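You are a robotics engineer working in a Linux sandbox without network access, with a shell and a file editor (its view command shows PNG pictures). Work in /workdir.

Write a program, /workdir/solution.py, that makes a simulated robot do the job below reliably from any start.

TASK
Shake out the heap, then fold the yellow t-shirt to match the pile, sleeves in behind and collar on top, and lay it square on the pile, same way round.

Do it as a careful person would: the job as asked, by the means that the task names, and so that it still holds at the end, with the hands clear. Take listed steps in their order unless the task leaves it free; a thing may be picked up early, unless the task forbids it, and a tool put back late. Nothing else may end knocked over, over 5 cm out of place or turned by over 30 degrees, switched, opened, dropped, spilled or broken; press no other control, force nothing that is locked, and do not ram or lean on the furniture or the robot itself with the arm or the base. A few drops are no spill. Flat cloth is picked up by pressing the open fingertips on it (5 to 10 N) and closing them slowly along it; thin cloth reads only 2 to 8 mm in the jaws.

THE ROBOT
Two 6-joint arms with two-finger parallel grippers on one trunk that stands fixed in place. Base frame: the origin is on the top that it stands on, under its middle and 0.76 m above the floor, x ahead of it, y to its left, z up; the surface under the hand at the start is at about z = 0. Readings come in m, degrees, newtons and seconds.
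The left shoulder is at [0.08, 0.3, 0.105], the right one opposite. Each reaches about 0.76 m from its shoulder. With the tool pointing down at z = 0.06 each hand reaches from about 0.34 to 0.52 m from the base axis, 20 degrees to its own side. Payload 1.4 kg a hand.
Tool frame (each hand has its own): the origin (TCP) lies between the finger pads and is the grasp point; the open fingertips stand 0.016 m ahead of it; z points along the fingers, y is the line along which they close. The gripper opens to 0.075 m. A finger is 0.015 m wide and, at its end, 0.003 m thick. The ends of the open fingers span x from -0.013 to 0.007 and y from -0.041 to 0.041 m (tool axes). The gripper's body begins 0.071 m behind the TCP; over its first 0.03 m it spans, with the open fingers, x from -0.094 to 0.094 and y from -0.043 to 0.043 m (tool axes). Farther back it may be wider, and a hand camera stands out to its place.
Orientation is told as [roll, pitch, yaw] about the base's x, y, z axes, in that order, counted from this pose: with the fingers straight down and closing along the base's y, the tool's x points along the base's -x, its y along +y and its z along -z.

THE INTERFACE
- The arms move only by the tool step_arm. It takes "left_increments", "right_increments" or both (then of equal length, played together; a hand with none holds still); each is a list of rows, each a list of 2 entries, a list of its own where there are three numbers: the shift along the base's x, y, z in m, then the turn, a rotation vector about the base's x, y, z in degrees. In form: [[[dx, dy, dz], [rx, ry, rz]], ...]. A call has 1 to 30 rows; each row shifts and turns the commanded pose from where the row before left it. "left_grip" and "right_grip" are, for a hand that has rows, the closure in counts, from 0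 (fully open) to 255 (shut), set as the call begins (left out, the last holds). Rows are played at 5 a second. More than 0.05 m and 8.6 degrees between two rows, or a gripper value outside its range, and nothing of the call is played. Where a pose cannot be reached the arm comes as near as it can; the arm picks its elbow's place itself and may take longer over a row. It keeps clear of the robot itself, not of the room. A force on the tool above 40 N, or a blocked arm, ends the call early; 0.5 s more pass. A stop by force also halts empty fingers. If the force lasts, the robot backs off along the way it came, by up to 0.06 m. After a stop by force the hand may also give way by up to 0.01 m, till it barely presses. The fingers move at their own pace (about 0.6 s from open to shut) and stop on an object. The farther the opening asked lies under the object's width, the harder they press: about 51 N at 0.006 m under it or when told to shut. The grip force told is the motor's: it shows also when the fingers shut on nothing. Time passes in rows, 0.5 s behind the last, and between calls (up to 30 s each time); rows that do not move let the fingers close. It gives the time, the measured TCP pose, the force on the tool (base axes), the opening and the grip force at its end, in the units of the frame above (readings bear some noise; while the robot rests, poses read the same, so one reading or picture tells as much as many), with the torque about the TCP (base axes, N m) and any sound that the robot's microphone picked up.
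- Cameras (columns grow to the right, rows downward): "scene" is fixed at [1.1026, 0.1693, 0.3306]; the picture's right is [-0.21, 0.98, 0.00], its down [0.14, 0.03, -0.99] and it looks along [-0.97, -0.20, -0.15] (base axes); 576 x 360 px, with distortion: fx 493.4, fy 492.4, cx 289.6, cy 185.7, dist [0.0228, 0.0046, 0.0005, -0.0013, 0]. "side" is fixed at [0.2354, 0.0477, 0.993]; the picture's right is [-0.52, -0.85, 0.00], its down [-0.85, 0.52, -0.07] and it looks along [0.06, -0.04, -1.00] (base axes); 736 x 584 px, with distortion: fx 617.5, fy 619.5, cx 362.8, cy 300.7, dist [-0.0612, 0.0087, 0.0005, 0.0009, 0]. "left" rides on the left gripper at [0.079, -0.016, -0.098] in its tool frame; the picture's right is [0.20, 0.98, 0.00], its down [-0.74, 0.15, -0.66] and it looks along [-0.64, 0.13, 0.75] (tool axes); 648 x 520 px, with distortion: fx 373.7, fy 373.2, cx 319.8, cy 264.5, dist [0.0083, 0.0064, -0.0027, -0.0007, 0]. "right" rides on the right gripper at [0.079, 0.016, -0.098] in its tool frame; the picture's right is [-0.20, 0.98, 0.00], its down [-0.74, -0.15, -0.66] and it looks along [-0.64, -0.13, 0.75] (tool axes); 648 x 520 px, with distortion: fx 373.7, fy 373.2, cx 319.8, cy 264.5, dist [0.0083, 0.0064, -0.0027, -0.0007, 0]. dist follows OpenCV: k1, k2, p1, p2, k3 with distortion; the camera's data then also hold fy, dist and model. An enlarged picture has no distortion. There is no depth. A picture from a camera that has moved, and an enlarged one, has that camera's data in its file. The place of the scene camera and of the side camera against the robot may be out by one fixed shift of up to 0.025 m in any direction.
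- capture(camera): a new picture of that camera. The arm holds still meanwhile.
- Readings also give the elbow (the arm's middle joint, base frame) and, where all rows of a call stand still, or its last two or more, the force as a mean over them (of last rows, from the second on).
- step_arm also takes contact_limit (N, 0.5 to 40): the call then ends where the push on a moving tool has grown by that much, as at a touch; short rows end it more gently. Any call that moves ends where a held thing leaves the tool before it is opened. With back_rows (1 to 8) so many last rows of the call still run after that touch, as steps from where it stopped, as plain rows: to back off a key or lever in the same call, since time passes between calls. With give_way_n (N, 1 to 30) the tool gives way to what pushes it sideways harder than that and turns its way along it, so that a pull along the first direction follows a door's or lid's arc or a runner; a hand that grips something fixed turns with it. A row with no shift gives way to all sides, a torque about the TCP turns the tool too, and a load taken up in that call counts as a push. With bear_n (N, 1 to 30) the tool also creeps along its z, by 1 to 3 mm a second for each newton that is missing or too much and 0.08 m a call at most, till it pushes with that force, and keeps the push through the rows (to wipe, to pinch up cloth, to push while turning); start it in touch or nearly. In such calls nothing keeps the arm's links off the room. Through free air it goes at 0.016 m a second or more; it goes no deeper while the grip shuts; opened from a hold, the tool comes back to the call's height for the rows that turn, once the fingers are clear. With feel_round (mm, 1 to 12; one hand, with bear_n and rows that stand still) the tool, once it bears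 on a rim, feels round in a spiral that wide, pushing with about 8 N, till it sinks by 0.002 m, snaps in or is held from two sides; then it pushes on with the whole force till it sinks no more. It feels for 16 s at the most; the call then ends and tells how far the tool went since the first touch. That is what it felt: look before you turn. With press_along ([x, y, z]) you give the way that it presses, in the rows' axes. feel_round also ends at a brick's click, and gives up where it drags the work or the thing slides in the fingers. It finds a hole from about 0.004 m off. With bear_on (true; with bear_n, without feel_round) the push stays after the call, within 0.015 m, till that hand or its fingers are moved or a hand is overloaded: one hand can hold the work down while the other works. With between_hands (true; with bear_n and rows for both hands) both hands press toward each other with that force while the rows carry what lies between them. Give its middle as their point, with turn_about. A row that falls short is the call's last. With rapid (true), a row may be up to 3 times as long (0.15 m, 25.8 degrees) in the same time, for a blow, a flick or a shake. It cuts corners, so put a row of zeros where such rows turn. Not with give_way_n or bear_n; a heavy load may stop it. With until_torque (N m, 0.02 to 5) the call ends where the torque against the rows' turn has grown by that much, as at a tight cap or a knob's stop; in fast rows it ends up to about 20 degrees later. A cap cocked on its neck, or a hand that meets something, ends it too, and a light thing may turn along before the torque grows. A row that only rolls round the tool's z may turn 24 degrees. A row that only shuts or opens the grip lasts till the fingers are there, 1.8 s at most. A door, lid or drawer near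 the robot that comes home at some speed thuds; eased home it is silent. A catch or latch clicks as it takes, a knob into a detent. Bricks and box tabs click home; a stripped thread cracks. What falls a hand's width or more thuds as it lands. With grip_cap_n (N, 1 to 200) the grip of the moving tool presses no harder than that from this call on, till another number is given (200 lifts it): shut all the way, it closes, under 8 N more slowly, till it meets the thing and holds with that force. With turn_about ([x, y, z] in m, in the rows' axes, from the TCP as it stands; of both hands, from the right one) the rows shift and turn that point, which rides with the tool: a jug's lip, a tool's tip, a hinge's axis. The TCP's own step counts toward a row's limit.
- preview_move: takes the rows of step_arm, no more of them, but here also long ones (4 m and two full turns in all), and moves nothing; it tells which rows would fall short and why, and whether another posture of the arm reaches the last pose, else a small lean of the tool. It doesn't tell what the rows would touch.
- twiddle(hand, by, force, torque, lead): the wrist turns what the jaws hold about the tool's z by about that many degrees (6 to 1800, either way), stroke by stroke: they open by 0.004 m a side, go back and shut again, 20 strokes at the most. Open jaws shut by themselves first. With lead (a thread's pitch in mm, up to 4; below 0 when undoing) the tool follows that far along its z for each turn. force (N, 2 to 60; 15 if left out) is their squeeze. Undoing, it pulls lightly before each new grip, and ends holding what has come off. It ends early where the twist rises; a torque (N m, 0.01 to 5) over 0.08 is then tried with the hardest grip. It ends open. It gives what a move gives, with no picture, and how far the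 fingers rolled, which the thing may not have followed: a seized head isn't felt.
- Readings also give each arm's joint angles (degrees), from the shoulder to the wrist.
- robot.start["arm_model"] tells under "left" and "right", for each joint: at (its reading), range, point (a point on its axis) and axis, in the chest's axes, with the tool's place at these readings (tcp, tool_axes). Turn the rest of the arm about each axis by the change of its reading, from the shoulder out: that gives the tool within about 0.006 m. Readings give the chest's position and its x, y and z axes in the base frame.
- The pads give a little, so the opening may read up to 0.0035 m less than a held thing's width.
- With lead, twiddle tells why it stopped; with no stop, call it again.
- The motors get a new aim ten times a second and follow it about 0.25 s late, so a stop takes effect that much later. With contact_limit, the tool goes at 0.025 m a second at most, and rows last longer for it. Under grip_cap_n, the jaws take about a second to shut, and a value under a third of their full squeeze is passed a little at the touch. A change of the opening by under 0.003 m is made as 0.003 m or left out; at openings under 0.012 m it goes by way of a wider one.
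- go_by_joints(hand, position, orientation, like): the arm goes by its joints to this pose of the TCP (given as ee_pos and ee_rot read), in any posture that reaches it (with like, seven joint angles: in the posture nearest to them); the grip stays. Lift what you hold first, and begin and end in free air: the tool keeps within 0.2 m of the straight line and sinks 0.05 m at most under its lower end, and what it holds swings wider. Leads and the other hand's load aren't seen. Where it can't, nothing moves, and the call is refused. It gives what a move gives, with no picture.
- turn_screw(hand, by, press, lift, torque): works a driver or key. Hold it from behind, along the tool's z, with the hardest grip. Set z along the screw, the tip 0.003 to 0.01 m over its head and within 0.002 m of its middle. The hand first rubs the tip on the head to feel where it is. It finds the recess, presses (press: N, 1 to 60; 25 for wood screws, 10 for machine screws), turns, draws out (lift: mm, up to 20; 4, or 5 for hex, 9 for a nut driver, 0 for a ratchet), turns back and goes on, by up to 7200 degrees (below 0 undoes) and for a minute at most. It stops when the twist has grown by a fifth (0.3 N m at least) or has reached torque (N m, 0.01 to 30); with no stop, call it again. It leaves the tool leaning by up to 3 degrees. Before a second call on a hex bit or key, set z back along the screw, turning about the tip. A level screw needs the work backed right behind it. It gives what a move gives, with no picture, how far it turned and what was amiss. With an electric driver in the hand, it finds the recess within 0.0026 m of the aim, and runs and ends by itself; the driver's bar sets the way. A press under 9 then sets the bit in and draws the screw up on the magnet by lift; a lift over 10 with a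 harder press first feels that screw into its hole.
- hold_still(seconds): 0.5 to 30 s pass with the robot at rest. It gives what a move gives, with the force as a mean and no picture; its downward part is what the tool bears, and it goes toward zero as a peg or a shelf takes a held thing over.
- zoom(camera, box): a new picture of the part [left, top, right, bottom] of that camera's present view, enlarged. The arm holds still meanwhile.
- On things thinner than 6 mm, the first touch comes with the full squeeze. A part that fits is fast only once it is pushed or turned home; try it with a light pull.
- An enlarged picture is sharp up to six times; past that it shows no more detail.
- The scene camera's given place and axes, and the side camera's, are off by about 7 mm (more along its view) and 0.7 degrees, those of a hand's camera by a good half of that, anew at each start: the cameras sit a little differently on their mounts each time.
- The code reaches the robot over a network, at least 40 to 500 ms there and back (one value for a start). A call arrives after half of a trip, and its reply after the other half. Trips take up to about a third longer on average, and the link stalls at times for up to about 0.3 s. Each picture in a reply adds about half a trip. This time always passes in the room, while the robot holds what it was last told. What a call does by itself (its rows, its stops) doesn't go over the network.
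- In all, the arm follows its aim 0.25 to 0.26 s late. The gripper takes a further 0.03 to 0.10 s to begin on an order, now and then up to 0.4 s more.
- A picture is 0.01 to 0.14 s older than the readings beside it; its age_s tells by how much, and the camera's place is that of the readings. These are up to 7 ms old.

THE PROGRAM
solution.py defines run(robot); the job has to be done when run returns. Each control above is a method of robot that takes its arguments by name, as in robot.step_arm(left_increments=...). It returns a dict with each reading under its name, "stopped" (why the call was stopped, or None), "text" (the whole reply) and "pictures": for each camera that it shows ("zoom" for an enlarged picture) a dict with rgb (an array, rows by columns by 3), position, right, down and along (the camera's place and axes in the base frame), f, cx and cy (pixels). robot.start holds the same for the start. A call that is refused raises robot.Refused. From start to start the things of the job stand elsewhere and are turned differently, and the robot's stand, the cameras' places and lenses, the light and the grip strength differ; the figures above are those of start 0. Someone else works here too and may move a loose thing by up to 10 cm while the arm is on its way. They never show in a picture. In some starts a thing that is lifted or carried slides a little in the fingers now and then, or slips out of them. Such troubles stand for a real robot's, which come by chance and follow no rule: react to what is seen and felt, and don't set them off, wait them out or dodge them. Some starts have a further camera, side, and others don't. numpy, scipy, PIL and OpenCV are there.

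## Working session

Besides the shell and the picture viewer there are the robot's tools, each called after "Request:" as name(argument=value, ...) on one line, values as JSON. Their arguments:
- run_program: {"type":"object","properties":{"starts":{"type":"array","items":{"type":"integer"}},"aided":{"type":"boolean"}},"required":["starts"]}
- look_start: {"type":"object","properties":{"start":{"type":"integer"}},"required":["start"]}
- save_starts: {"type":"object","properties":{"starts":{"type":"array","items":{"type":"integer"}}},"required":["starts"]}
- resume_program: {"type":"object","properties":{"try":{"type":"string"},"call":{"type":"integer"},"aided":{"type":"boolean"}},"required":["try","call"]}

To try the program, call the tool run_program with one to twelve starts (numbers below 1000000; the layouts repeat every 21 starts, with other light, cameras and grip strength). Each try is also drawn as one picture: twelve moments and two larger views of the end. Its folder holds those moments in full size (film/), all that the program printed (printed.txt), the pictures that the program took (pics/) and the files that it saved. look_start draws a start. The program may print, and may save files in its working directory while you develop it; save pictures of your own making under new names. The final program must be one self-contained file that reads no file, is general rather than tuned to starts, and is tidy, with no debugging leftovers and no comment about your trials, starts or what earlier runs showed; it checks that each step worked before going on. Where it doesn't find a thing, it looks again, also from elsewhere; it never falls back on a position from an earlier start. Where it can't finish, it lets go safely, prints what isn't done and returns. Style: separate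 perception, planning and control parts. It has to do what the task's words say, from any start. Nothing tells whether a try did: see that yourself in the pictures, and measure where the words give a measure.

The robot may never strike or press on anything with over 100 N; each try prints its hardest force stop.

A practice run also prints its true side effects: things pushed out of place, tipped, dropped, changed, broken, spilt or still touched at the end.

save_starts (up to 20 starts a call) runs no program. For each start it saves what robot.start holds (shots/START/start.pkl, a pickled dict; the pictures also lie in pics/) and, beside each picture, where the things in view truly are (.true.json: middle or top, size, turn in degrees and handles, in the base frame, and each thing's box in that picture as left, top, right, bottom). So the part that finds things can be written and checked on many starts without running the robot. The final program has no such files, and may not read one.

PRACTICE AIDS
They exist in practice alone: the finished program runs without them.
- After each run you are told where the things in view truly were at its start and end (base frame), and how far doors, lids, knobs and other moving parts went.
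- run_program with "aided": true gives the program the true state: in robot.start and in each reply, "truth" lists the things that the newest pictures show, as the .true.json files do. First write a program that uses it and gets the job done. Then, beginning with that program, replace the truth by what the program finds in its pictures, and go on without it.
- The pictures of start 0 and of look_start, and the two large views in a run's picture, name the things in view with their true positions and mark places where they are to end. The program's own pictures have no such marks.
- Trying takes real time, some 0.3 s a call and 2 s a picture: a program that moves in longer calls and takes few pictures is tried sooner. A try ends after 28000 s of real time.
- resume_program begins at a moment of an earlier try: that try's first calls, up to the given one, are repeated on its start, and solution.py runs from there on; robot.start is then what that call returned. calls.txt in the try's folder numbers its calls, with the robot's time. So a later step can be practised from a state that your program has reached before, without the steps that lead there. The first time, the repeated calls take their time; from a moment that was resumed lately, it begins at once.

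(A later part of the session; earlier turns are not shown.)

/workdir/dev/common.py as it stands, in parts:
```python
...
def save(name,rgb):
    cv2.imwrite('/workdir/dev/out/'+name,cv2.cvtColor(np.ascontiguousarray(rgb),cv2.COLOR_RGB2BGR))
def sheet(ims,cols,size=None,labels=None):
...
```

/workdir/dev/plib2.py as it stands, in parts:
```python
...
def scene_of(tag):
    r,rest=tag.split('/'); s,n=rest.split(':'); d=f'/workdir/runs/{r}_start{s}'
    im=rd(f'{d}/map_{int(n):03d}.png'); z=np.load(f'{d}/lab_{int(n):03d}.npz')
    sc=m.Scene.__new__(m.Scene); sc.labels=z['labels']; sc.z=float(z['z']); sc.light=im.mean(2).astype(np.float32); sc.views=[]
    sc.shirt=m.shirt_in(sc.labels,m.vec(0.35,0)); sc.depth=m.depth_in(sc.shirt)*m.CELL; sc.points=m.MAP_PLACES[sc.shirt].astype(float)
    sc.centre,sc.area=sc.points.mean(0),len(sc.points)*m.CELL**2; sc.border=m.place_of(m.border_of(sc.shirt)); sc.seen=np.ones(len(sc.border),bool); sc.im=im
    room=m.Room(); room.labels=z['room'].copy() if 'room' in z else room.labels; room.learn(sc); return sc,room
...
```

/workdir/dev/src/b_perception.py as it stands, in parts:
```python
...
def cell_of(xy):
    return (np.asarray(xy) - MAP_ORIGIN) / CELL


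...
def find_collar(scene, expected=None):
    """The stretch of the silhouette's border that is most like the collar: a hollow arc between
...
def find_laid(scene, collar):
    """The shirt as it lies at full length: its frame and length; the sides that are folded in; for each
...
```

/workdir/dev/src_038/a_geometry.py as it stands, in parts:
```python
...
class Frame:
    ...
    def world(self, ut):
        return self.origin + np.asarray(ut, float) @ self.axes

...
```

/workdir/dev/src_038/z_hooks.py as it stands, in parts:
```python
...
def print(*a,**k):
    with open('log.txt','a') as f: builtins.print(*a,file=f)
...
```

```bash
cd /workdir/dev; cat src/e_job.py src/z_hooks.py exps/w1.py; cat build.py ed.py; cat v39.py
```

```text
# ======================================================================================
# The job
# ======================================================================================

PATIENCE, TIME_LIMIT = 520, 760             # till when a poor fold is done over, and till when anything is
SMOOTH = 0.14


def facing(places, turned_over):
    """Two places of an edge, left and right as one looks into the cloth, in the order for the left hand
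    and the right one: so that the shirt is turned over or not, or as they are nearest if that is None."""
    if turned_over is None:
        turned_over = places[0][1] < places[1][1]
    return places[::-1] if turned_over else places


def first_of(moves):
    """The first of some (name, move) that could be planned, or two Nones."""
    return next(((name, move) for name, move in moves if move), (None, None))


class Job:
    def __init__(self, robot):
        self.arms = Arms(robot)
        self.eyes = Eyes(robot, self.arms)
        self.room = self.eyes.room
        self.scene = self.let_go = None
        self.looked_again = False

    def patient(self):
        return self.arms.time() < PATIENCE

    def perform(self, move):
        """Carries out a move and looks at what came of it; False if the cloth was not taken."""
        taken = self.handle(move)
        if taken:
            self.let_go = np.mean([path[RELEASE, :2] for path in move.paths.values()], 0)
            self.eyes.shirt_place = (self.eyes.shirt_place + self.let_go) / 2
        self.scene = self.eyes.look(move.z if taken else self.scene.z)
        return taken

    def take(self, move):
        """Pinches the cloth at the move's grips, as the hands' cameras correct them. Gives the
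        corrections, or None if the cloth is not in the hands."""
        arms, hands = self.arms, list(move.paths)
        if not arms.hover(move.paths, move.opening):
            return None
        seen = self.eyes.offsets(self.scene, {hand: path[GRIP, :2] for hand, path in move.paths.items()})
        self.looked_again = len(seen) < len(hands) and not self.looked_again
        if self.looked_again:
            return None
        offsets = {hand: seen.get(hand, np.zeros(2)) for hand in hands}
        grips = {hand: path[GRIP] + way(offsets[hand], 0, 0) for hand, path in move.paths.items()}
        arms.pinch(grips, LIGHT)
        if not arms.holding(hands, move.thick):
            missed = {hand: grips[hand] + way(0.01 * inward_at(self.scene, move.paths[hand][GRIP, :2]), 0, 0)
                      for hand in hands if not arms.holding([hand], move.thick)}
            arms.play({hand: [pose_of(raised(grip, 0.03))] for hand, grip in missed.items()}, move.opening + 0.01, pause=2)
            arms.pinch(missed, FIRM)
        if arms.holding(hands):
            return offsets
        arms.release({hand: path[GRIP::-1] for hand, path in move.paths.items()}, move.opening)
        return None

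    def handle(self, move):
        arms, hands = self.arms, list(move.paths)
        offsets = self.take(move)
        if offsets is None:
            return False
        paths = {}
        for hand, path in move.paths.items():
            sag = np.clip(arms.pose(hand).tip[2] - path[GRIP, 2] - 0.006, -0.005, 0.01)
            paths[hand] = path[GRIP + 1:RELEASE + 1] + move.rides * way(offsets[hand], sag, 0)
        if move.aloft != GO_ON:
            heights = paths[hands[0]][:, 2]
            top = np.flatnonzero(heights > heights.max() - 0.001)[-1] + 1
            if arms.carry({hand: path[:top] for hand, path in paths.items()}) and move.aloft == SHAKE:
                arms.shake(hands)
            paths = {hand: path[top:] for hand, path in paths.items()}
        arms.carry(paths)
        arms.release({hand: path[RELEASE:] for hand, path in move.paths.items()}, move.opening)
        return True

    def spreading_moves(self, collar, history):
        """The moves that may get the shirt flatter, most promising first, each with its name."""
        scene, room = self.scene, self.room
        collar_shows = collar.merit > COLLAR_SHOWS and history[-1] != "heap"
        back_up = collar.front < FRONT_SHOWS if collar_shows else None
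        collar_far = collar_shows and abs(wrap(collar.frame.angle - 180)) < 70
        edges = find_edges(scene, collar) if scene.area > 0.075 and history[-1] != "fold" else []
        if history[-1] == "draw":
            yield "ends", plan_shake(scene, room, end_edges(scene, room), BY_TOP)
        if history[-1] == "fold":
            if collar_shows:
                yield "collar", plan_smooth(scene, room, facing(shoulder_edges(scene, collar, COLLAR_RUN), None), BY_COLLAR)
        elif collar_far and not back_up and history[-2:] != ["smooth"] * 2:
            yield "smooth", plan_smooth(scene, room, facing(shoulder_edges(scene, collar), None), BY_SHOULDERS)
        if edges and edges[0].merit > HEM_SHOWS and history[-2:] != ["hem"] * 2:
            yield "hem", plan_shake(scene, room, facing(edges[0].ends, back_up), BY_HEM)
            if back_up:
                for flank in flank_edges(scene, collar):
                    yield "flank", plan_shake(scene, room, facing(flank, None), BY_HEM)
        if collar_shows and history[-1] != "fold" and "shoulders" not in history[-2:]:
            yield "shoulders", plan_shake(scene, room, facing(shoulder_edges(scene, collar), None), BY_TOP)
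        if "edge" not in history[-2:]:
            for edge in edges[:2]:
                yield "edge", plan_shake(scene, room, facing(edge.ends, None), BY_HEM)
        favoured = {"heap": (0, 0), "draw": (-4, 5)}.get(history[-1], (-4, -5))
        yield "draw", plan_draw(scene, room, vec(*favoured))

    def shake_out(self, state):
        """Gets the shirt, a "heap" or a poor "fold", flat on the table, front up."""
        history, misses = [state], 0
        while self.arms.time() < TIME_LIMIT:
            collar = find_collar(self.scene, self.let_go if history[-1] in ("smooth", "collar") else None)
            front_up = len(history) > 1 and collar.merit > COLLAR_SHOWS and collar.front > FRONT_SHOWS
            laid = find_laid(self.scene, collar) if front_up else None
            flat = laid and laid.whole > 0.94 and laid.length > 0.375 and not laid.folded and laid.rumpled < 0.25
            if flat and laid.rumpled < SMOOTH + 0.04 * history.count("smooth"):
                return laid
            moves = (option for option in self.spreading_moves(collar, history) if option[1])
            name, move = first_of(itertools.islice(moves, misses // 2, None))
            if flat and name != "smooth":
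                return laid
            if move is None and not misses:
                break
            if move and self.perform(move):
                history.append(name)
                misses = 0
            else:
                misses = misses + 1 if move else 0
        raise Unfinished("the t-shirt would not lie flat")

    def strip_near(self, place):
        """The shirt at full length with its collar near this place, or None."""
        collar = find_collar(self.scene, place)
        return find_laid(self.scene, collar) if collar.merit > COLLAR_SHOWS else None

    def tuck_sides(self, laid):
        """Folds both sides behind the body. Gives the strip as it then lies, or None if that goes wrong."""
        for _ in range(5):
            sides = [side for side in (1, -1) if side not in laid.folded or laid.wide[side] > 0.04]
            if not sides:
                worst = max(*laid.wide.values(), *laid.narrow.values())
                return laid if worst < 0.025 or not self.patient() else None
            plan = plan_tuck(self.scene, self.room, laid, sides)
            if plan is None:
                return None
            self.perform(plan[0])
            laid = self.strip_near(plan[1])
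            if laid is None:
                return None
        return None

    def carrying_moves(self, shirt, pile):
        """The moves that bring a strip or a folded shirt nearer to lying folded on the pile, best
        first, each with its goal."""
        scene, room = self.scene, self.room
        near = norm(pile.world(FOLDED_MIDDLE)) < BOTH_REACH
        if near:
            yield pile, plan_fold(scene, room, shirt, pile, PILE_TOP)
        for turn in (90, 65, 40, 0) if near else (0,):
            goal = halfway(room, pile, turn)
            nearer = abs(wrap(shirt.frame.angle - pile.angle)) - abs(wrap(goal.angle - pile.angle))
            if isinstance(shirt, Laid) or near and scene.z < PILE_TOP and nearer > 20:
                yield goal, plan_fold(scene, room, shirt, goal, 0)
        if isinstance(shirt, Package):
            yield pile, plan_lift(scene, room, shirt, pile, PILE_TOP)

    def stack(self, shirt):
        """Halves the strip and gets it square on the pile; False if it is not neat then."""
        pile, on_pile = None, False
        for _ in range(6):
            if not on_pile:
                pile = self.eyes.find_pile(self.scene)
            goal, move = first_of(self.carrying_moves(shirt, pile))
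            if move is None:
                break
            shift = self.eyes.shift
            moved = self.perform(move)
            pile, on_pile = Frame(pile.origin + self.eyes.shift - shift, pile.angle), self.scene.z > PILE_TOP
            if isinstance(shirt, Laid) and not moved:
                shirt = self.strip_near(shirt.frame.origin)
                if shirt is None:
                    break
                continue
            shirt = find_package(self.scene, (goal if moved else shirt.frame).angle)
            if on_pile and untidiness(shirt) < 1 and off_square(self.scene, shirt, pile) < 1:
                pile_stands(self.scene, pile)
                return True
            if untidiness(shirt) > (1 if on_pile else 1.5 if self.patient() else 2.5):
                break
        if on_pile and self.patient():
            self.take_off(shirt)
        return False

    def take_off(self, package):
        """Brings a poorly folded shirt from the pile to the table, if it is still in one piece."""
        scene, room = self.scene, self.room
        if package.misfit < 0.015:
            goal = halfway(room, package.frame, 40)
            move = plan_fold(scene, room, package, goal, 0) or plan_lift(scene, room, package, goal, 0)
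            if move:
                self.perform(move)

    def do(self):
        self.scene = self.eyes.look(survey=True)
        state = "heap"
        while state == "heap" or self.patient():
            strip = self.tuck_sides(self.shake_out(state))
            if strip and self.stack(strip):
                return
            state = "fold"
        raise Unfinished("the t-shirt does not lie neatly on the pile")


def run(robot):
    job = Job(robot)
    try:
        job.do()
    except Unfinished as reason:
        print("Not done:", reason)


# ---- development hooks (not part of the final program)
import builtins, time as _time, os as _os, pickle as _pickle, traceback as _tb
def print(*a,**k):
    with open('log.txt','a') as f: builtins.print(*a,file=f)
def _r(x,n=3):
    if isinstance(x,Frame): return (_r(x.origin),round(wrap(x.angle),1))
    if isinstance(x,np.ndarray): return np.round(x,n).tolist()
    if isinstance(x,dict): return {k:_r(v,n) for k,v in x.items()}
    if isinstance(x,(tuple,list)): return [_r(v,n) for v in x]
    if isinstance(x,(float,np.floating)): return round(float(x),4)
    return x
class _Spy:
    def __init__(s,robot): s.r=robot; s.start=robot.start; s.Refused=robot.Refused; s.n=0; s.t0=_time.time(); s.truth={}; s.t=0
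    def __getattr__(s,k): return getattr(s.r,k)
    def capture(s,camera):
        r=s.r.capture(camera=camera); s.n+=1
        for t in r.get('truth') or []: s.truth[t['name']]=t
        print('[%d] pic %s'%(s.n,camera)); return r
    def step_arm(s,**k):
        l=s.r.step_arm(**k); s.n+=1; s.t=l['time_s']
        names=[f.name for f in _tb.extract_stack()]; tag=[n for n in names if n in('park','hover','pinch','carry','shake','release','peer','stroke','push')]
        o='[%d] %-7s t=%.1f w=%.0f'%(s.n,tag[-1] if tag else '',l['time_s'],_time.time()-s.t0)
        for h in HANDS:
            if h+'_increments' in k:
                R=Rotation.from_euler('xyz',l[h+'_ee_rot'],degrees=True).as_matrix()@DOWN
                o+=' |%s%d %s %s F%s g%s'%(h[0],len(k[h+'_increments']),_r(np.array(l[h+'_ee_pos'])+R@TIP),[round(v) for v in l[h+'_ee_rot']],[round(v) for v in l[h+'_wrist_force']],l[h+'_grip_width'])
        extra=[x for x in l['text'].split('\n') if x and not x.startswith(('time_s','left_','right_','chest','left joints','right joints','stops so far'))]
        print(o.replace(', ',','),('## '+str(extra)[:400]) if extra else '',('STOPPED '+str(l['stopped'])) if l['stopped'] else ''); return l
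def _watch(name,show):
    f=globals()[name]
    def g(*a,**k):
        r=f(*a,**k); print('   ',name,str(show(r,a)).replace(', ',',')); return r
    globals()[name]=g
def _mv(name):
    f=globals()[name]
    def g(*a,**k):
        t=_time.process_time(); r=f(*a,**k); m=r if r is None or isinstance(r,Move) else r[0]
        print(('    MOVE' if m else '    none'),name[5:]+('-hem' if a[-1] is BY_HEM else '-collar' if a[-1] is BY_COLLAR else ''),'  cpu %.1f'%(_time.process_time()-t),m and str({h[0]:_r(p[[GRIP,RELEASE]],2) for h,p in m.paths.items()}).replace(', ',','))
        return r
    globals()[name]=g
for _n in list(globals()):
    if _n.startswith("plan_") and _n!='plan_pair': _mv(_n)
    elif _n.startswith('find_') and _n not in('find_folded','find_edges') or _n in('offset_seen','roomiest','pile_stands','off_square','untidiness'): _watch(_n,lambda r,a:_r(r))
_watch('find_edges',lambda r,a:_r(r[:2]))
_watch('suited',lambda r,a:(list(r[0]),_r(r[1])))
_look=Eyes.look
def _look2(self,*a,**k):
    sc=_look(self,*a,**k); spy=self.robot; y=spy.truth.get('yellow t-shirt')
    print('    LOOK %d views %d area %.4f centre %s shift %s'%(spy.n,len(sc.views),sc.area,_r(sc.centre),_r(self.shift)), y and 'TRUTH c %s top %s open %s neck %s own %s'%(y['centre'],y['top_z'],y['lies_open'],y['neck'],y['own_corners']))
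    im=np.zeros(MAP_SHAPE+(3,),np.uint8); best=np.zeros(MAP_SHAPE)
    for v in sc.views:
        m=np.where(v.laid(v.labels,sc.z)==UNSEEN,0,v.steepness()+(v.name=='side')); b=m>best
        im[b]=v.laid(v.rgb,sc.z,True)[b]; best[b]=m[b]
    cv2.imwrite('map_%03d.png'%spy.n,im[...,::-1]); np.savez_compressed('lab_%03d.npz'%spy.n,labels=sc.labels,z=sc.z,room=self.room.labels)
    if spy.t>MAX_T: raise Unfinished('dev time limit')
    return sc
Eyes.look=_look2
_rel=Arms.release
def _rel2(self,hands,*a):
    spy=self.robot
    if PRE_SIDE and 'side' in spy.start['pictures']:
        v=View('side',spy.capture('side')['pictures']['side']); cv2.imwrite('pre_%03d.png'%spy.n,v.laid(v.rgb,CLOTH_Z,True)[...,::-1])
    if PRE_SCENE: spy.capture('scene')
    return _rel(self,hands,*a)
Arms.release=_rel2
_shk=Arms.shake
def _shk2(self,hands):
    r=_shk(self,hands)
    if PRE_SCENE: self.robot.capture('scene')
    return r
Arms.shake=_shk2
_cry=Arms.carry
def _cry2(self,paths):
    r=_cry(self,paths)
    if PRE_SCENE and 0.13<next(iter(paths.values()))[-1][2]<ALOFT_MAX:
        self.robot.capture('scene'); y=self.robot.truth.get('yellow t-shirt'); print('    ALOFT',y and (y['own_corners'],y['neck']))
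    return r
Arms.carry=_cry2
ALOFT_MAX=0.3; PRE_SCENE=True; PRE_SIDE=False
MAX_T=300
_run=run
def run(robot):
    robot.start.setdefault('pictures',{})
    key='scene' in robot.start['pictures'] and str(robot.start['left_ee_pos'])+str(robot.start['right_ee_pos'])+str(np.round(robot.start['pictures']['scene']['position'],4).tolist())
    v=VARIANTS.get(key,{}); globals().update({k:eval(x) if isinstance(x,str) else x for k,x in v.items()}); print('variant',v,_os.getcwd())
    spy=_Spy(robot)
    try: _run(spy)
    except Exception: print(_tb.format_exc())
    for cam in ('scene',): spy.capture(cam)
    print('END',_r({k:{a:b for a,b in t.items() if a!='box'} for k,t in spy.truth.items() if 'shirt' in k}))
BY_DOUBLING=False; TWIST=40; ALOFT_MAX=0; PRE_SCENE=False; FILM=[False]
def snap(spy,cam,point,radius,name):
    if cam not in spy.start['pictures']: return
    p=spy.start['pictures'][cam]; d=np.asarray(point)-p['position']; z=d@p['along']; c=np.array([d@p['right'],d@p['down']])*p['f']/z+(p['cx'],p['cy']); r=radius*p['f']/z
    H,W=p['rgb'].shape[:2]; r=min(r,H/2-1); c=np.clip(c,r,(W-r-1,H-r-1))
    try: z=spy.r.zoom(camera=cam,box=[int(c[0]-r),int(c[1]-r),int(c[0]+r),int(c[1]+r)])['pictures']['zoom']['rgb']; spy.n+=1
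    except Exception as e: print('no zoom',repr(e)[:200]); return
    cv2.imwrite('snap_%03d_%s.png'%(spy.n,name),z[...,::-1])
def _cry3(self,paths):
    n=len(next(iter(paths.values()))); z=np.mean([p[:,2] for p in paths.values()],0)
    if not FILM[0]: return _cry(self,paths)
    cuts=[n] if z[-1]>0.2 else sorted({int(np.argmax(z<FILM[0]))+1,n}); a=0
    for b in cuts:
        r=_cry(self,{h:p[a:b] for h,p in paths.items()}); a=b; c=np.mean([self.pose(h).tip for h in paths],0)
        snap(self.robot,'scene',at(c,max(c[2]/2,0.08)),max(0.19,c[2]*0.62),'air')
    return r
Arms.carry=_cry3
_so=Job.shake_out
def _run(robot):
    job=Job(robot); job.scene=job.eyes.look(survey=True)
    laid=job.shake_out('heap'); pile=job.eyes.find_pile(job.scene)
    for _ in range(3):
        goal=halving_place(job.room,laid,pile,TWIST)
        move=BY_DOUBLING and plan_double(job.scene,job.room,facing(shoulder_edges(job.scene,find_collar(job.scene)),None),goal) or plan_halve(job.scene,job.room,laid,goal)
        FILM[0]=0.2 if BY_DOUBLING else 0.12
        if job.perform(move): break
    halved=find_halved(job.scene,goal); snap(robot,'side',at(halved.frame.world(FOLDED_MIDDLE),0),0.27,'halved'); snap(robot,'scene',at(halved.frame.world(FOLDED_MIDDLE),0),0.25,'halved')
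    pile=job.eyes.find_pile(job.scene); FILM[0]=0.21
    for _ in range(3):
        if job.perform(plan_wrap(job.scene,job.room,halved,pile)): break
        halved=find_halved(job.scene,halved.frame)
    p=find_package(job.scene,pile.angle); untidiness(p); off_square(job.scene,p,pile)
    for cam in ('side','scene'): snap(robot,cam,at(pile.world(FOLDED_MIDDLE),0.05),0.17,'end')
MAX_T=230
"""build.py [variants.py] [exps/x.py]: dev build with hooks; build.py final: clean build"""
import sys,glob,numpy as np
from common import load
src=''.join(open(f).read() for f in sorted(glob.glob('/workdir/dev/src/[a-e]_*.py')))
if sys.argv[1:]!=['final']:
    V={}; extra=''
    for a in sys.argv[1:]:
        if a.startswith('exps/'): extra+=open(a).read(); continue
        g={}; exec(open(a).read(),g)
        for s,v in g['V'].items():
            st=load(s); V[str(st['left_ee_pos'])+str(st['right_ee_pos'])+str(np.round(st['pictures']['scene']['position'],4).tolist())]=v
        assert len(V)==len(g['V'])
    src+=open('/workdir/dev/src/z_hooks.py').read()+'VARIANTS=%r\n'%V+extra
open('/workdir/solution.py','w').write(src)
def sub(f,a,b,n=1):
    s=open('/workdir/dev/src/'+f).read(); assert s.count(a)>=1,(f,a); assert n==0 or s.count(a)==n,(f,a,s.count(a)); open('/workdir/dev/src/'+f,'w').write(s.replace(a,b))
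def cut(f,a,b,new):
    s=open('/workdir/dev/src/'+f).read(); i=s.index(a); j=s.index(b,i) if b else len(s); open('/workdir/dev/src/'+f,'w').write(s[:i]+new+s[j:])
G,P,C,D,J,Z='a_geometry.py','b_perception.py','c_planning.py','d_control.py','e_job.py','z_hooks.py'
D=dict(BY_DOUBLING=True)
L45=dict(WRAPPING='((0.0,0.335,30),(0.06,0.28,30),(0.14,0.2,30),(0.14,0.15,30),(0.115,0.105,35),(0.05,0.052,45),(0,0.026,50))')
N=dict(FLANK_BITE=0.05)
V={2:{},4:D,5:{**L45},6:{**D,**L45},10:N,15:{**D,**N},19:{},12:{},17:D,7:{**D,**L45},29:{**L45},37:D}
```

```bash
cd /workdir/dev; cp -r src src_039; cat sn.py endv.py fake4.py t22.py plib2.py; python3 sn.py 039 2,5,10,19,29,37 'end' 300 2>&1 | tail -3
```

```text
"""sn.py RUN starts regex W [cols]: the snaps whose name matches (a trailing index list picks from them)"""
import sys,glob,re
from common import *
run=sys.argv[1]; starts=sys.argv[2].split(',') if sys.argv[2]!='all' else sorted([d.split('start')[1] for d in glob.glob(f'../runs/{run}_start*')],key=int)
W=int(sys.argv[4]); ims=[]; pick=eval(sys.argv[5]) if len(sys.argv)>5 else None
for s in starts:
    fs=[f for f in sorted(glob.glob(f'../runs/{run}_start{s}/snap_*.png')) if re.search(sys.argv[3],f.split('/')[-1])]
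    if pick is not None: fs=[fs[i] for i in pick if -len(fs)<=i<len(fs)]
    for f in fs:
        im=cv2.resize(rd(f),(W,W),interpolation=cv2.INTER_AREA); m=im.astype(np.float32); im=np.clip(m*225/np.percentile(m,99),0,255).astype(np.uint8).copy()
        cv2.putText(im,s+':'+f.split('/')[-1][5:-4],(2,14),0,0.5,(255,0,0),1); ims.append(im)
out=sheet(ims,1600//W); save('m.png',out); print(out.shape)
"""endv.py RUN starts W [which]: the last map (or the one of this index) in the pile's frame as the program had it, collar up"""
import sys,glob,re
from common import *
sys.path.insert(0,'/workdir'); import solution as m
run=sys.argv[1]; starts=sys.argv[2].split(',') if sys.argv[2]!='all' else sorted([d.split('start')[1] for d in glob.glob(f'../runs/{run}_start*')],key=int)
W=int(sys.argv[3]); ims=[]
def warp(im,F,R):
    g=(np.arange(W)+0.5)/W*2*R-R; T,U=np.meshgrid(g,g); c=m.cell_of(F.world(np.dstack([U+0.1115,T]))).astype(np.float32)
    im=cv2.remap(im,c[...,1],c[...,0],cv2.INTER_CUBIC).astype(np.float32); im=np.clip(im*225/np.percentile(im,99),0,255).astype(np.uint8).copy()
    px=lambda ut:np.round((np.asarray(ut)[:,::-1]-(0,0.1115)+R)/(2*R)*W).astype(np.int32)
    cv2.polylines(im,[px(m.FOLDED_OUTLINE)],True,(0,0,255),1); return im,px
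for s in starts:
    d=f'../runs/{run}_start{s}'; L=open(d+'/log.txt').read().split('\n'); n=None; pile=None; sh=np.zeros(2)
    for l in L:
        k=re.match(r'\s+LOOK (\d+).*shift (\[.*?\])',l)
        if k: n=int(k[1]); sh=np.array(eval(k[2])); tz=re.search(r'top ([\d.]+)',l); tz=tz[1] if tz else ''
        k=re.match(r'\s+find_pile \[(\(.*?\))',l)
        if k: pile=eval(k[1]); psh=sh
        k=re.match(r'\s+find_(halved|package) \[(\(.*?\)),([\d.]+),(.*?),',l)
        if k and (len(sys.argv)<5 or k[1]==sys.argv[4]):
            f=eval(k[2]); F=m.Frame(f[0],f[1]) if k[1]=='halved' else m.Frame(np.array(pile[0])+sh-psh,pile[1])
            im,px=warp(rd(f'{d}/map_{n:03d}.png'),F,0.24 if k[1]=='halved' else 0.16)
            if k[1]=='halved' and ims and last==(s,k[1]): ims.pop()
            last=(s,k[1]); cv2.putText(im,f'{s}:{n} {k[3]} {k[4]} top {tz}',(2,14),0,0.45,(255,0,0),1); ims.append(im)
out=sheet(ims,1600//W); save('m.png',out); print(out.shape)
"""stand-in: kinematic arms (every row checked) and a drawn cloth.  fake3.py STARTS [noside] [K=V ...]"""
import sys,os,importlib.util,numpy as np,cv2
sys.path.insert(0,'/workdir/dev')
from common import *
from layouts import layout
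A=np.array
def module():
    sp=importlib.util.spec_from_file_location('sol','/workdir/solution.py'); m=importlib.util.module_from_spec(sp); sp.loader.exec_module(m); return m
m=module(); RES=0.0015; ORG=A([-0.3,-0.9]); SH=(900,1200)
def px(p): return np.round(((A(p)-ORG)/RES)[...,::-1]*16).astype(np.int32)
def fill(im,p,c): cv2.fillPoly(im,[px(p)],c,cv2.LINE_8,4)
def line(im,p,c,w=2): cv2.polylines(im,[px(p)],False,c,w,cv2.LINE_AA,4)
YEL=(185,140,35,255); DARK=(160,120,30,255); an=np.radians(np.linspace(-80,80,30))
FRONT=np.c_[0.06*np.cos(an),0.062*np.sin(an)]; SEAM=m.mirrored(m.TOP_EDGE[:3])+(0.012,0)
def move(im,F0,F1,flip=1):
    src=A([[0,0],[0.1,0],[0,0.1]]); M=cv2.getAffineTransform(np.float32(px(F0.world(src))/16),np.float32(px(F1.world(src*(flip,1)))/16))
    return cv2.warpAffine(im,M,SH[::-1],flags=cv2.INTER_NEAREST)
GRID=np.moveaxis(np.indices(SH),0,-1)*RES+ORG
class F:
    class Refused(Exception): pass
    def __init__(s,n,side=True):
        s.start=load(n); s.st=dict(s.start,text='',stopped=None); s.bad=[]; s.path=None; s.z=0.004; s.acts=[]
        if not side: s.start['pictures'].pop('side')
        tp,T=layout(n%21); tp=layout(0)[0]+0.02 if tp is None else tp; s.bg=np.zeros(SH+(4,),np.uint8); s.bg[:]=(150,125,95,255); fill(s.bg,tp,(160,162,168,255))
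        b=T.get('folded blue t-shirt') or dict(centre=[0.75,0.02],yaw=169); s.pf=m.Frame(m.Frame(b['centre'][:2],b['yaw']-90).world((-0.1115,0)),b['yaw']-90)
        s.pile=np.zeros_like(s.bg); fill(s.pile,s.pf.world(m.FOLDED_OUTLINE),(70,115,160,255)); line(s.pile,s.pf.world(FRONT),(58,98,138,255),5)
        p=load(n)['pictures']['side']; uv=project(p,np.dstack([GRID,np.full(SH,0.004)])).astype(np.float32)
        ye=(cv2.remap(m.classify(p['rgb']),uv[...,0],uv[...,1],cv2.INTER_NEAREST)==m.SHIRT)&(m.norm(GRID-T['yellow t-shirt']['centre'][:2])<0.17)
        s.cloth=np.zeros_like(s.bg); s.cloth[m.closed(ye,3)]=YEL
    def pose(s,h,st=None):
        st=st or s.st; R=m.Rotation.from_euler('xyz',st[h+'_ee_rot'],degrees=True).as_matrix()@m.DOWN; return A(st[h+'_ee_pos'])+R@m.TIP,R
    def preview_move(s,**k): return {'text':'every row is in reach'}
    def step_arm(s,**k):
        f=3 if k.get('rapid') else 1; was=getattr(s,'bore',False); s.bore='bear_n' in k; st=dict(s.st); lens=set(); notes=[]; hands=[h for h in m.HANDS if h+'_increments' in k]
        if s.path and any(k.get(h+'_grip',255)<250 for h in hands): s.act(s.path); s.path=None
        for h in hands:
            rows=k[h+'_increments']; assert 1<=len(rows)<=30; lens.add(len(rows))
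            p=A(st[h+'_ee_pos']); R=s.pose(h)[1]; q0=m.joints_for(h,p+R@m.TIP,R)[0]
            if 'bear_n' in k and h+'_grip' not in k: p=p-A([0,0,0.001])
            for i,(d,w) in enumerate(rows):
                assert np.linalg.norm(d)<=0.05*f and np.linalg.norm(w)<=8.6*f,(d,w)
                p=p+d; R=m.Rotation.from_rotvec(w,degrees=True).as_matrix()@R; tip=p+R@m.TIP; q,mg=m.joints_for(h,tip,R)
                crowd=m.strain(h,tip,R)-max(4-mg,0)
                if mg<-1.5 or np.abs(q-q0).max()>24*min(f,1.7) or crowd>(4 if tip[2]<0.16 else 14): notes.append('%s row %d %s margin %.0f jump %.0f crowd %.0f'%(h[0],i,tip.round(2),mg,np.abs(q-q0).max(),crowd))
                q0=q
                if s.path is not None and h in s.path: s.path[h].append(tip)
            st[h+'_ee_pos']=p.round(4).tolist(); st[h+'_ee_rot']=m.Rotation.from_matrix(R@m.DOWN.T).as_euler('xyz',degrees=True).round(2).tolist()
            if h+'_grip' in k: st[h+'_grip_width']=round(max(0.004*was,0.075*(1-k[h+'_grip']/255)),4)
        if was and any(k.get(h+'_grip')==255 for h in hands): s.path={h:[s.pose(h,st)[0]] for h in hands}; s.y0=m.angle_of(s.pose(hands[0],st)[1][:2,1])
        assert len(lens)==1
        st['time_s']+=lens.pop()*0.2+0.8; st['text']=' '.join(notes[:1]+notes[1:][-1:]); s.st=st
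        if notes: s.bad.append((len(s.acts),len(notes),notes[len(notes)//2]))
        return st
    def act(s,path):
        P=np.mean([A(v) for v in path.values()],0); top=P[:,2].max(); a,b=P[0,:2],P[-1,:2]; back=m.angle_of(P[-6,:2]-b) if len(P)>6 else 0
        span=m.norm(path['left'][0]-path['right'][0]) if len(path)==2 else 0
        def package(G):
            s.G=G; s.cloth[:]=0; fill(s.cloth,G.world(m.FOLDED_OUTLINE),YEL); line(s.cloth,G.world(FRONT),DARK,5); line(s.cloth,G.world(SEAM),DARK)
        if top>0.42 and len(path)==1:
            s.acts.append('draw'); s.G=G=m.Frame(m.Frame(b,back).world((0.215,0.085)),back-90); s.cloth[:]=0
            fill(s.cloth,G.world(m.mirrored(m.TOP_EDGE+[(0.09,0.23),(0.16,0.2),(0.16,0)])),YEL); line(s.cloth,G.world(SEAM),DARK)
        elif span and getattr(s,'flat',0) and s.z<0.008 and not(top>0.42 and (b[0]>0.52 or b[0]<0.2)):
            d0,d1=[path['left'][i]-path['right'][i] for i in (0,-1)]; turn=m.wrap(m.angle_of(d1)-m.angle_of(d0)); G=m.Frame((0,0),s.G.angle+turn)
            s.G=G=m.Frame(b-G.world(s.G.local(a)-((0.012,0) if top<0.42 else 0)),G.angle); s.cloth[:]=0; s.z=0.009; O=m.SHIRT_OUTLINE.copy(); O[:,1]=O[:,1].clip(-0.21,0.21); O[:,0]=O[:,0].clip(0,0.226)
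            fill(s.cloth,G.world(O),YEL); fill(s.cloth,G.world(m.mirrored([(0.012,0.153),(0.22,0.16)])),YEL); line(s.cloth,G.world(SEAM),DARK); line(s.cloth,G.world(FRONT),(140,105,25,255),5)
            s.acts.append(('double' if top>0.42 else 'halve')+str((G.origin.round(3).tolist(),round(m.wrap(G.angle)))))
        elif top>0.42 and b[0]>0.4:
            s.acts.append('smooth'); s.cloth[:]=0; s.G=G=m.Frame(m.Frame(b,back).world((-0.045,0)),back); s.z=0.004
            O=m.SHIRT_OUTLINE.copy(); O[:,1]=O[:,1].clip(-0.19,0.19); fill(s.cloth,G.world(O),YEL); line(s.cloth,G.world(SEAM),DARK); line(s.cloth,G.world(FRONT),(140,105,25,255),5)
            s.acts.append(str((G.origin.round(2).tolist(),round(m.wrap(G.angle)))))
        elif top>0.42:
            hem=m.norm(a-s.G.origin)>0.3 and s.acts[-1]!='draw'; s.acts.append('hem' if hem else 'shake'); s.cloth[:]=0
            s.G=G=m.Frame(m.Frame(b,back).world((0.425,0)),back+180) if hem else m.Frame(m.Frame(b,back).world((-0.05,0)),back)
            O=m.SHIRT_OUTLINE.copy(); O[:,1]=O[:,1].clip(-0.19,0.19); O[:,0]=O[:,0].clip(0,0.435 if hem else 1)
            fill(s.cloth,G.world(O),YEL); line(s.cloth,G.world(SEAM),DARK); s.acts.append(str((G.origin.round(2).tolist(),round(m.wrap(G.angle)))))
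            s.flat=hem
            if hem: line(s.cloth,G.world(FRONT),(140,105,25,255),5)
        elif span>0.25:
            s.acts.append('tuck'); t=s.G.local(a)[1]; s.cloth[s.G.local(GRID)[...,1]*np.sign(t)>abs(t)+0.006]=0
            G=m.Frame(s.G.origin+b-a,s.G.angle); s.cloth=move(s.cloth,s.G,G); s.G=G
        elif span:
            d0,d1=[path['left'][i]-path['right'][i] for i in (0,-1)]; turn=m.wrap(m.angle_of(d1)-m.angle_of(d0)); halved=s.z>0.008
            G=m.Frame((0,0),s.G.angle+turn); package(m.Frame(b-G.world(s.G.local(a)*(1,0.87)),G.angle)); s.z=0.055 if P[-1,2]>0.045 else 0.013
            s.acts.append(('carry' if halved else 'halve')+str(((s.pf.local(s.G.world((0.1115,0)))-(0.1115,0)).round(3).tolist(),round(m.wrap(s.G.angle-s.pf.angle))) if s.z>0.04 else (s.G.origin.round(2).tolist(),round(m.wrap(s.G.angle)))))
        else:
            h=list(path)[0]; turn=m.wrap(m.angle_of(s.pose(h)[1][:2,1])-s.y0); G=m.Frame((0,0),s.G.angle+turn); package(m.Frame(b-G.world(s.G.local(a)),G.angle)); s.z=0.055 if P[-1,2]>0.045 else 0.013
            s.acts.append('drag'+str((s.G.local(a*0+b).round(2).tolist(),round(turn),(s.pf.local(s.G.world((0.1115,0)))-(0.1115,0)).round(3).tolist(),round(m.wrap(s.G.angle-s.pf.angle)))))
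    def zoom(s,camera,box): return dict(s.st,pictures={'zoom':dict(rgb=s.capture(camera)['pictures'][camera]['rgb'][box[1]:box[3],box[0]:box[2]])})
    def capture(s,camera):
        if camera in m.HANDS:
            sg=m.SIDE[camera]; R=s.pose(camera)[1]; ax=A([[0.20*sg,0.98,0],[-0.74,0.15*sg,-0.66],[-0.64,0.13*sg,0.75]]); U,_,V=np.linalg.svd(ax); ax=U@V@R.T
            p=dict(position=A(s.st[camera+'_ee_pos'])+R@[0.079,-0.016*sg,-0.098],right=ax[0],down=ax[1],along=ax[2],f=373.7,cx=320,cy=264); size=(648,520)
        else: p=dict(s.start['pictures'][camera],dist=None); p['fy']=p['f']; size=p['rgb'].shape[1::-1]
        X,Y=np.meshgrid(np.arange(size[0]),np.arange(size[1])); d=np.dstack([(X-p['cx'])/p['f'],(Y-p['cy'])/p['f'],np.ones(X.shape)])@A([p['right'],p['down'],p['along']])
        out=np.zeros(size[::-1]+(3,),np.uint8); out[:]=(150,125,95)
        for z,layer in sorted([(0,s.bg),(0.038,s.pile),(s.z,s.cloth)],key=lambda l:l[0]):
            W=A(p['position'])+d*((z-p['position'][2])/np.minimum(d[...,2:],-0.01)); uv=((W[...,:2]+((0.008,-0.005) if camera=='side' else 0)-ORG)/RES).astype(np.float32)
            im=cv2.remap(layer,uv[...,1],uv[...,0],cv2.INTER_NEAREST); out[im[...,3]>0]=im[im[...,3]>0][:,:3]
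        p['rgb']=out; return dict(s.st,pictures={camera:p})
if __name__=='__main__':
    for n in eval('['+sys.argv[1]+']'):
        d=f'/workdir/runs/fk_start{n}'; os.system(f'rm -rf {d}; mkdir -p {d}'); os.chdir(d); m=module(); f=F(n,'noside' not in sys.argv)
        for kv in sys.argv[2:]:
            if '=' in kv: setattr(m,kv.split('=')[0],eval(kv.split('=')[1])); m.VARIANTS={}
        m.run(f); log=open('log.txt').read()
        print(n,'t=%.0f'%f.st['time_s'],' '.join(f.acts),[l for l in log.split('\n') if 'Not done' in l or 'Error' in l])
        for b in f.bad[:4]: print('      ',b)
"""feasibility of halve/double/wrap from flat scenes, for all piles"""
import sys,os,time
from plib2 import *
from layouts import layout
np.set_printoptions(linewidth=200,suppress=True)
_s=m.suited; got=[]
def s2(legs,step,room,slack=8):
    r=_s(legs,step,room,slack); got.append(r); return r
m.suited=s2
def why():
    if not got: print('      no options'); return
    paths,eff=min(got[:2],key=lambda g:g[1]); tr=np.sqrt(m.trouble(paths,np.array(list(paths.values())),room)); print('      effort',round(eff,1),len(tr))
    bad=np.flatnonzero(tr>3)
    for i in bad[::max(1,len(bad)//3)][:4]:
        ps={h:m.pose_of(p[i]) for h,p in paths.items()}
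        print('     ',i,round(tr[i],1),[(h[0],np.round(p.tip,2).tolist(),np.round(m.joints_for(h,*p)[0]).astype(int).tolist(),round(float(m.strain(h,*p)),1)) for h,p in ps.items()],'gap',round(m.clearance(*(m.balls(h,*p) for h,p in ps.items())).min(),3))
def tried(name,f,*a):
    got.clear(); t=time.process_time(); r=f(*a); print('   ',name,'ok' if r else 'NO','%.1fs'%(time.process_time()-t),[round(g[1],1) for g in got])
    if os.environ.get('WHY'): why()
    return r
for kv in sys.argv[2:]:
    if '=' in kv: setattr(m,kv.split('=')[0],eval(kv.split('=')[1]))
for n in eval('['+sys.argv[1]+']'):
    tp,T=layout(n); b=T.get('folded blue t-shirt') or dict(centre=[0.75,0.02],yaw=169); pile=m.Frame(b['centre'][:2],b['yaw']-90).ahead(-0.1115)
    tp=layout(0)[0]+0.02 if tp is None else tp
    room=m.Room(); room.labels[:]=m.OTHER; cv2.fillPoly(room.labels,[np.round(m.cell_of(tp)[:,::-1]).astype(np.int32)],m.TABLE); room.learn_pile(pile)
    handled=[(h,u,m.SIDE[h]*t) for h in m.HANDS for u,t in((0.012,0.13),(0.4,0.085))]
    lay=m.roomiest(room,m.HEM_FIRST,m.Frame((m.LAY_X,0),0),handled); F=m.Frame(lay.world((0.425,0)),lay.angle+180)
    sc=m.Scene.__new__(m.Scene); sc.z=0.004; mask=np.zeros(m.MAP_SHAPE,np.uint8); cv2.fillPoly(mask,[np.round(m.cell_of(F.world(m.SHIRT_OUTLINE))[:,::-1]).astype(np.int32)],1)
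    sc.shirt=mask>0; sc.depth=m.depth_in(sc.shirt)*m.CELL; sc.border=m.place_of(m.border_of(sc.shirt))
    laid=m.Laid(F,0.43,[],0,0,1,0); goal=m.halving_place(room,laid,pile,float(os.environ.get('TURN',45)))
    print(n,'pile',m._r(pile.ahead(0.1115)),'flat',m._r(F),'goal',m._r(goal.ahead(0.12)))
    if 'w' not in sys.argv:
        tried('halve',m.plan_halve,sc,room,laid,goal)
        tried('double',m.plan_double,sc,room,m.facing(m.shoulder_edges(sc,m.Collar(F,3,1)),None),goal)
    tried('wrap',m.plan_wrap,sc,room,m.Halved(goal,0.225,0,0,0),pile)
import sys,glob,re,types; sys.path.insert(0,'/workdir')
from common import *
import solution as m
def scene_of(tag):
    r,rest=tag.split('/'); s,n=rest.split(':'); d=f'/workdir/runs/{r}_start{s}'
    im=rd(f'{d}/map_{int(n):03d}.png'); z=np.load(f'{d}/lab_{int(n):03d}.npz')
    sc=m.Scene.__new__(m.Scene); sc.labels=z['labels']; sc.z=float(z['z']); sc.light=im.mean(2).astype(np.float32); sc.views=[]
    sc.shirt=m.shirt_in(sc.labels,m.vec(0.35,0)); sc.depth=m.depth_in(sc.shirt)*m.CELL; sc.points=m.MAP_PLACES[sc.shirt].astype(float)
    sc.centre,sc.area=sc.points.mean(0),len(sc.points)*m.CELL**2; sc.border=m.place_of(m.border_of(sc.shirt)); sc.seen=np.ones(len(sc.border),bool); sc.im=im
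    room=m.Room(); room.labels=z['room'].copy() if 'room' in z else room.labels; room.learn(sc); return sc,room
def tile(sc,text,W=200,box=(0.08,0.66,-0.33,0.25)):
    x0,x1,y0,y1=box; im=sc.im[int((x0+0.1)/0.002):int((x1+0.1)/0.002),int((y0+0.7)/0.002):int((y1+0.7)/0.002)][::-1,::-1]
    im=cv2.resize(im,(W,W),interpolation=cv2.INTER_AREA).astype(np.float32); im=np.clip(im*215/np.percentile(im,99),0,255).astype(np.uint8).copy()
    for k,t in enumerate(text.split('\n')): cv2.putText(im,t,(2,12+13*k),0,0.42,(255,0,0),1)
    return im
(900, 1500, 3)
```

View /workdir/dev/out/m.png

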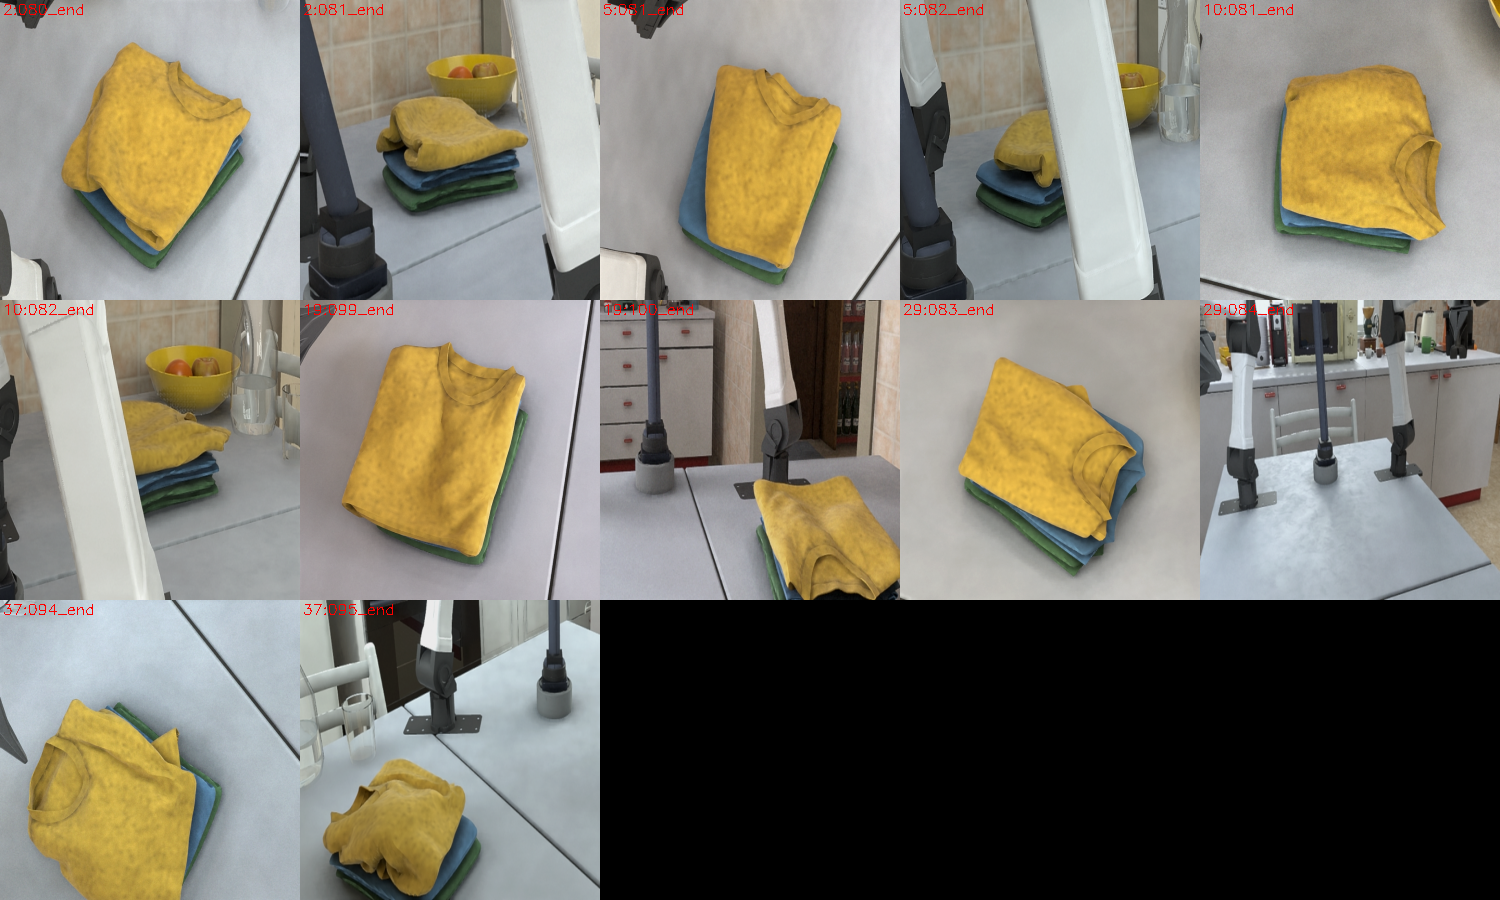

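```bash
cd /workdir/dev; cat > flats.py <<'E'
"""flats.py RUNS W: the scenes in which the front shows, in the shirt's frame, with find_laid's numbers"""
import sys,glob,re
from plib2 import *
W=int(sys.argv[2]); ims=[]
for run in sys.argv[1].split(','):
  for d in sorted(glob.glob(f'../runs/{run}_start*'),key=lambda d:int(d.split('start')[1])):
    s=d.split('start')[1]; L=open(d+'/log.txt').read().split('\n'); n=None; mv='heap'
    for l in L:
        k=re.match(r'\s+MOVE (\S+)',l)
        if k: mv=k[1]
        if mv in('tuck','halve','double','fold','wrap'): break
        k=re.match(r'\s+LOOK (\d+)',l)
        if k: n=int(k[1])
        k=re.match(r'\s+find_laid \[',l)
        if k:
            sc,room=scene_of(f'{run}/{s}:{n}'); c=m.find_collar(sc); ld=m.find_laid(sc,c)
            if ld is None: continue
            g=(np.arange(W)+0.5)/W*0.52-0.26; T,U=np.meshgrid(g,g); cc=m.cell_of(ld.frame.world(np.dstack([U+0.22,T]))).astype(np.float32)
            im=cv2.remap(sc.im,cc[...,1],cc[...,0],cv2.INTER_CUBIC).astype(np.float32); im=np.clip(im*225/np.percentile(im,99),0,255).astype(np.uint8).copy()
            for i,t in enumerate([f'{run}/{s}:{n} {mv}',f'L{ld.length:.3f} w{ld.whole:.2f} r{ld.rumpled:.2f} {getattr(ld,"folded","")}']): cv2.putText(im,t,(2,12+i*(W-18)),0,0.42,(255,0,0),1)
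            ims.append(im)
out=sheet(ims,1600//W); save('m.png',out); print(out.shape,len(ims))
E
python3 flats.py 039,038 200; rm -f log.txt
```

```text
(600, 1600, 3) 19
```

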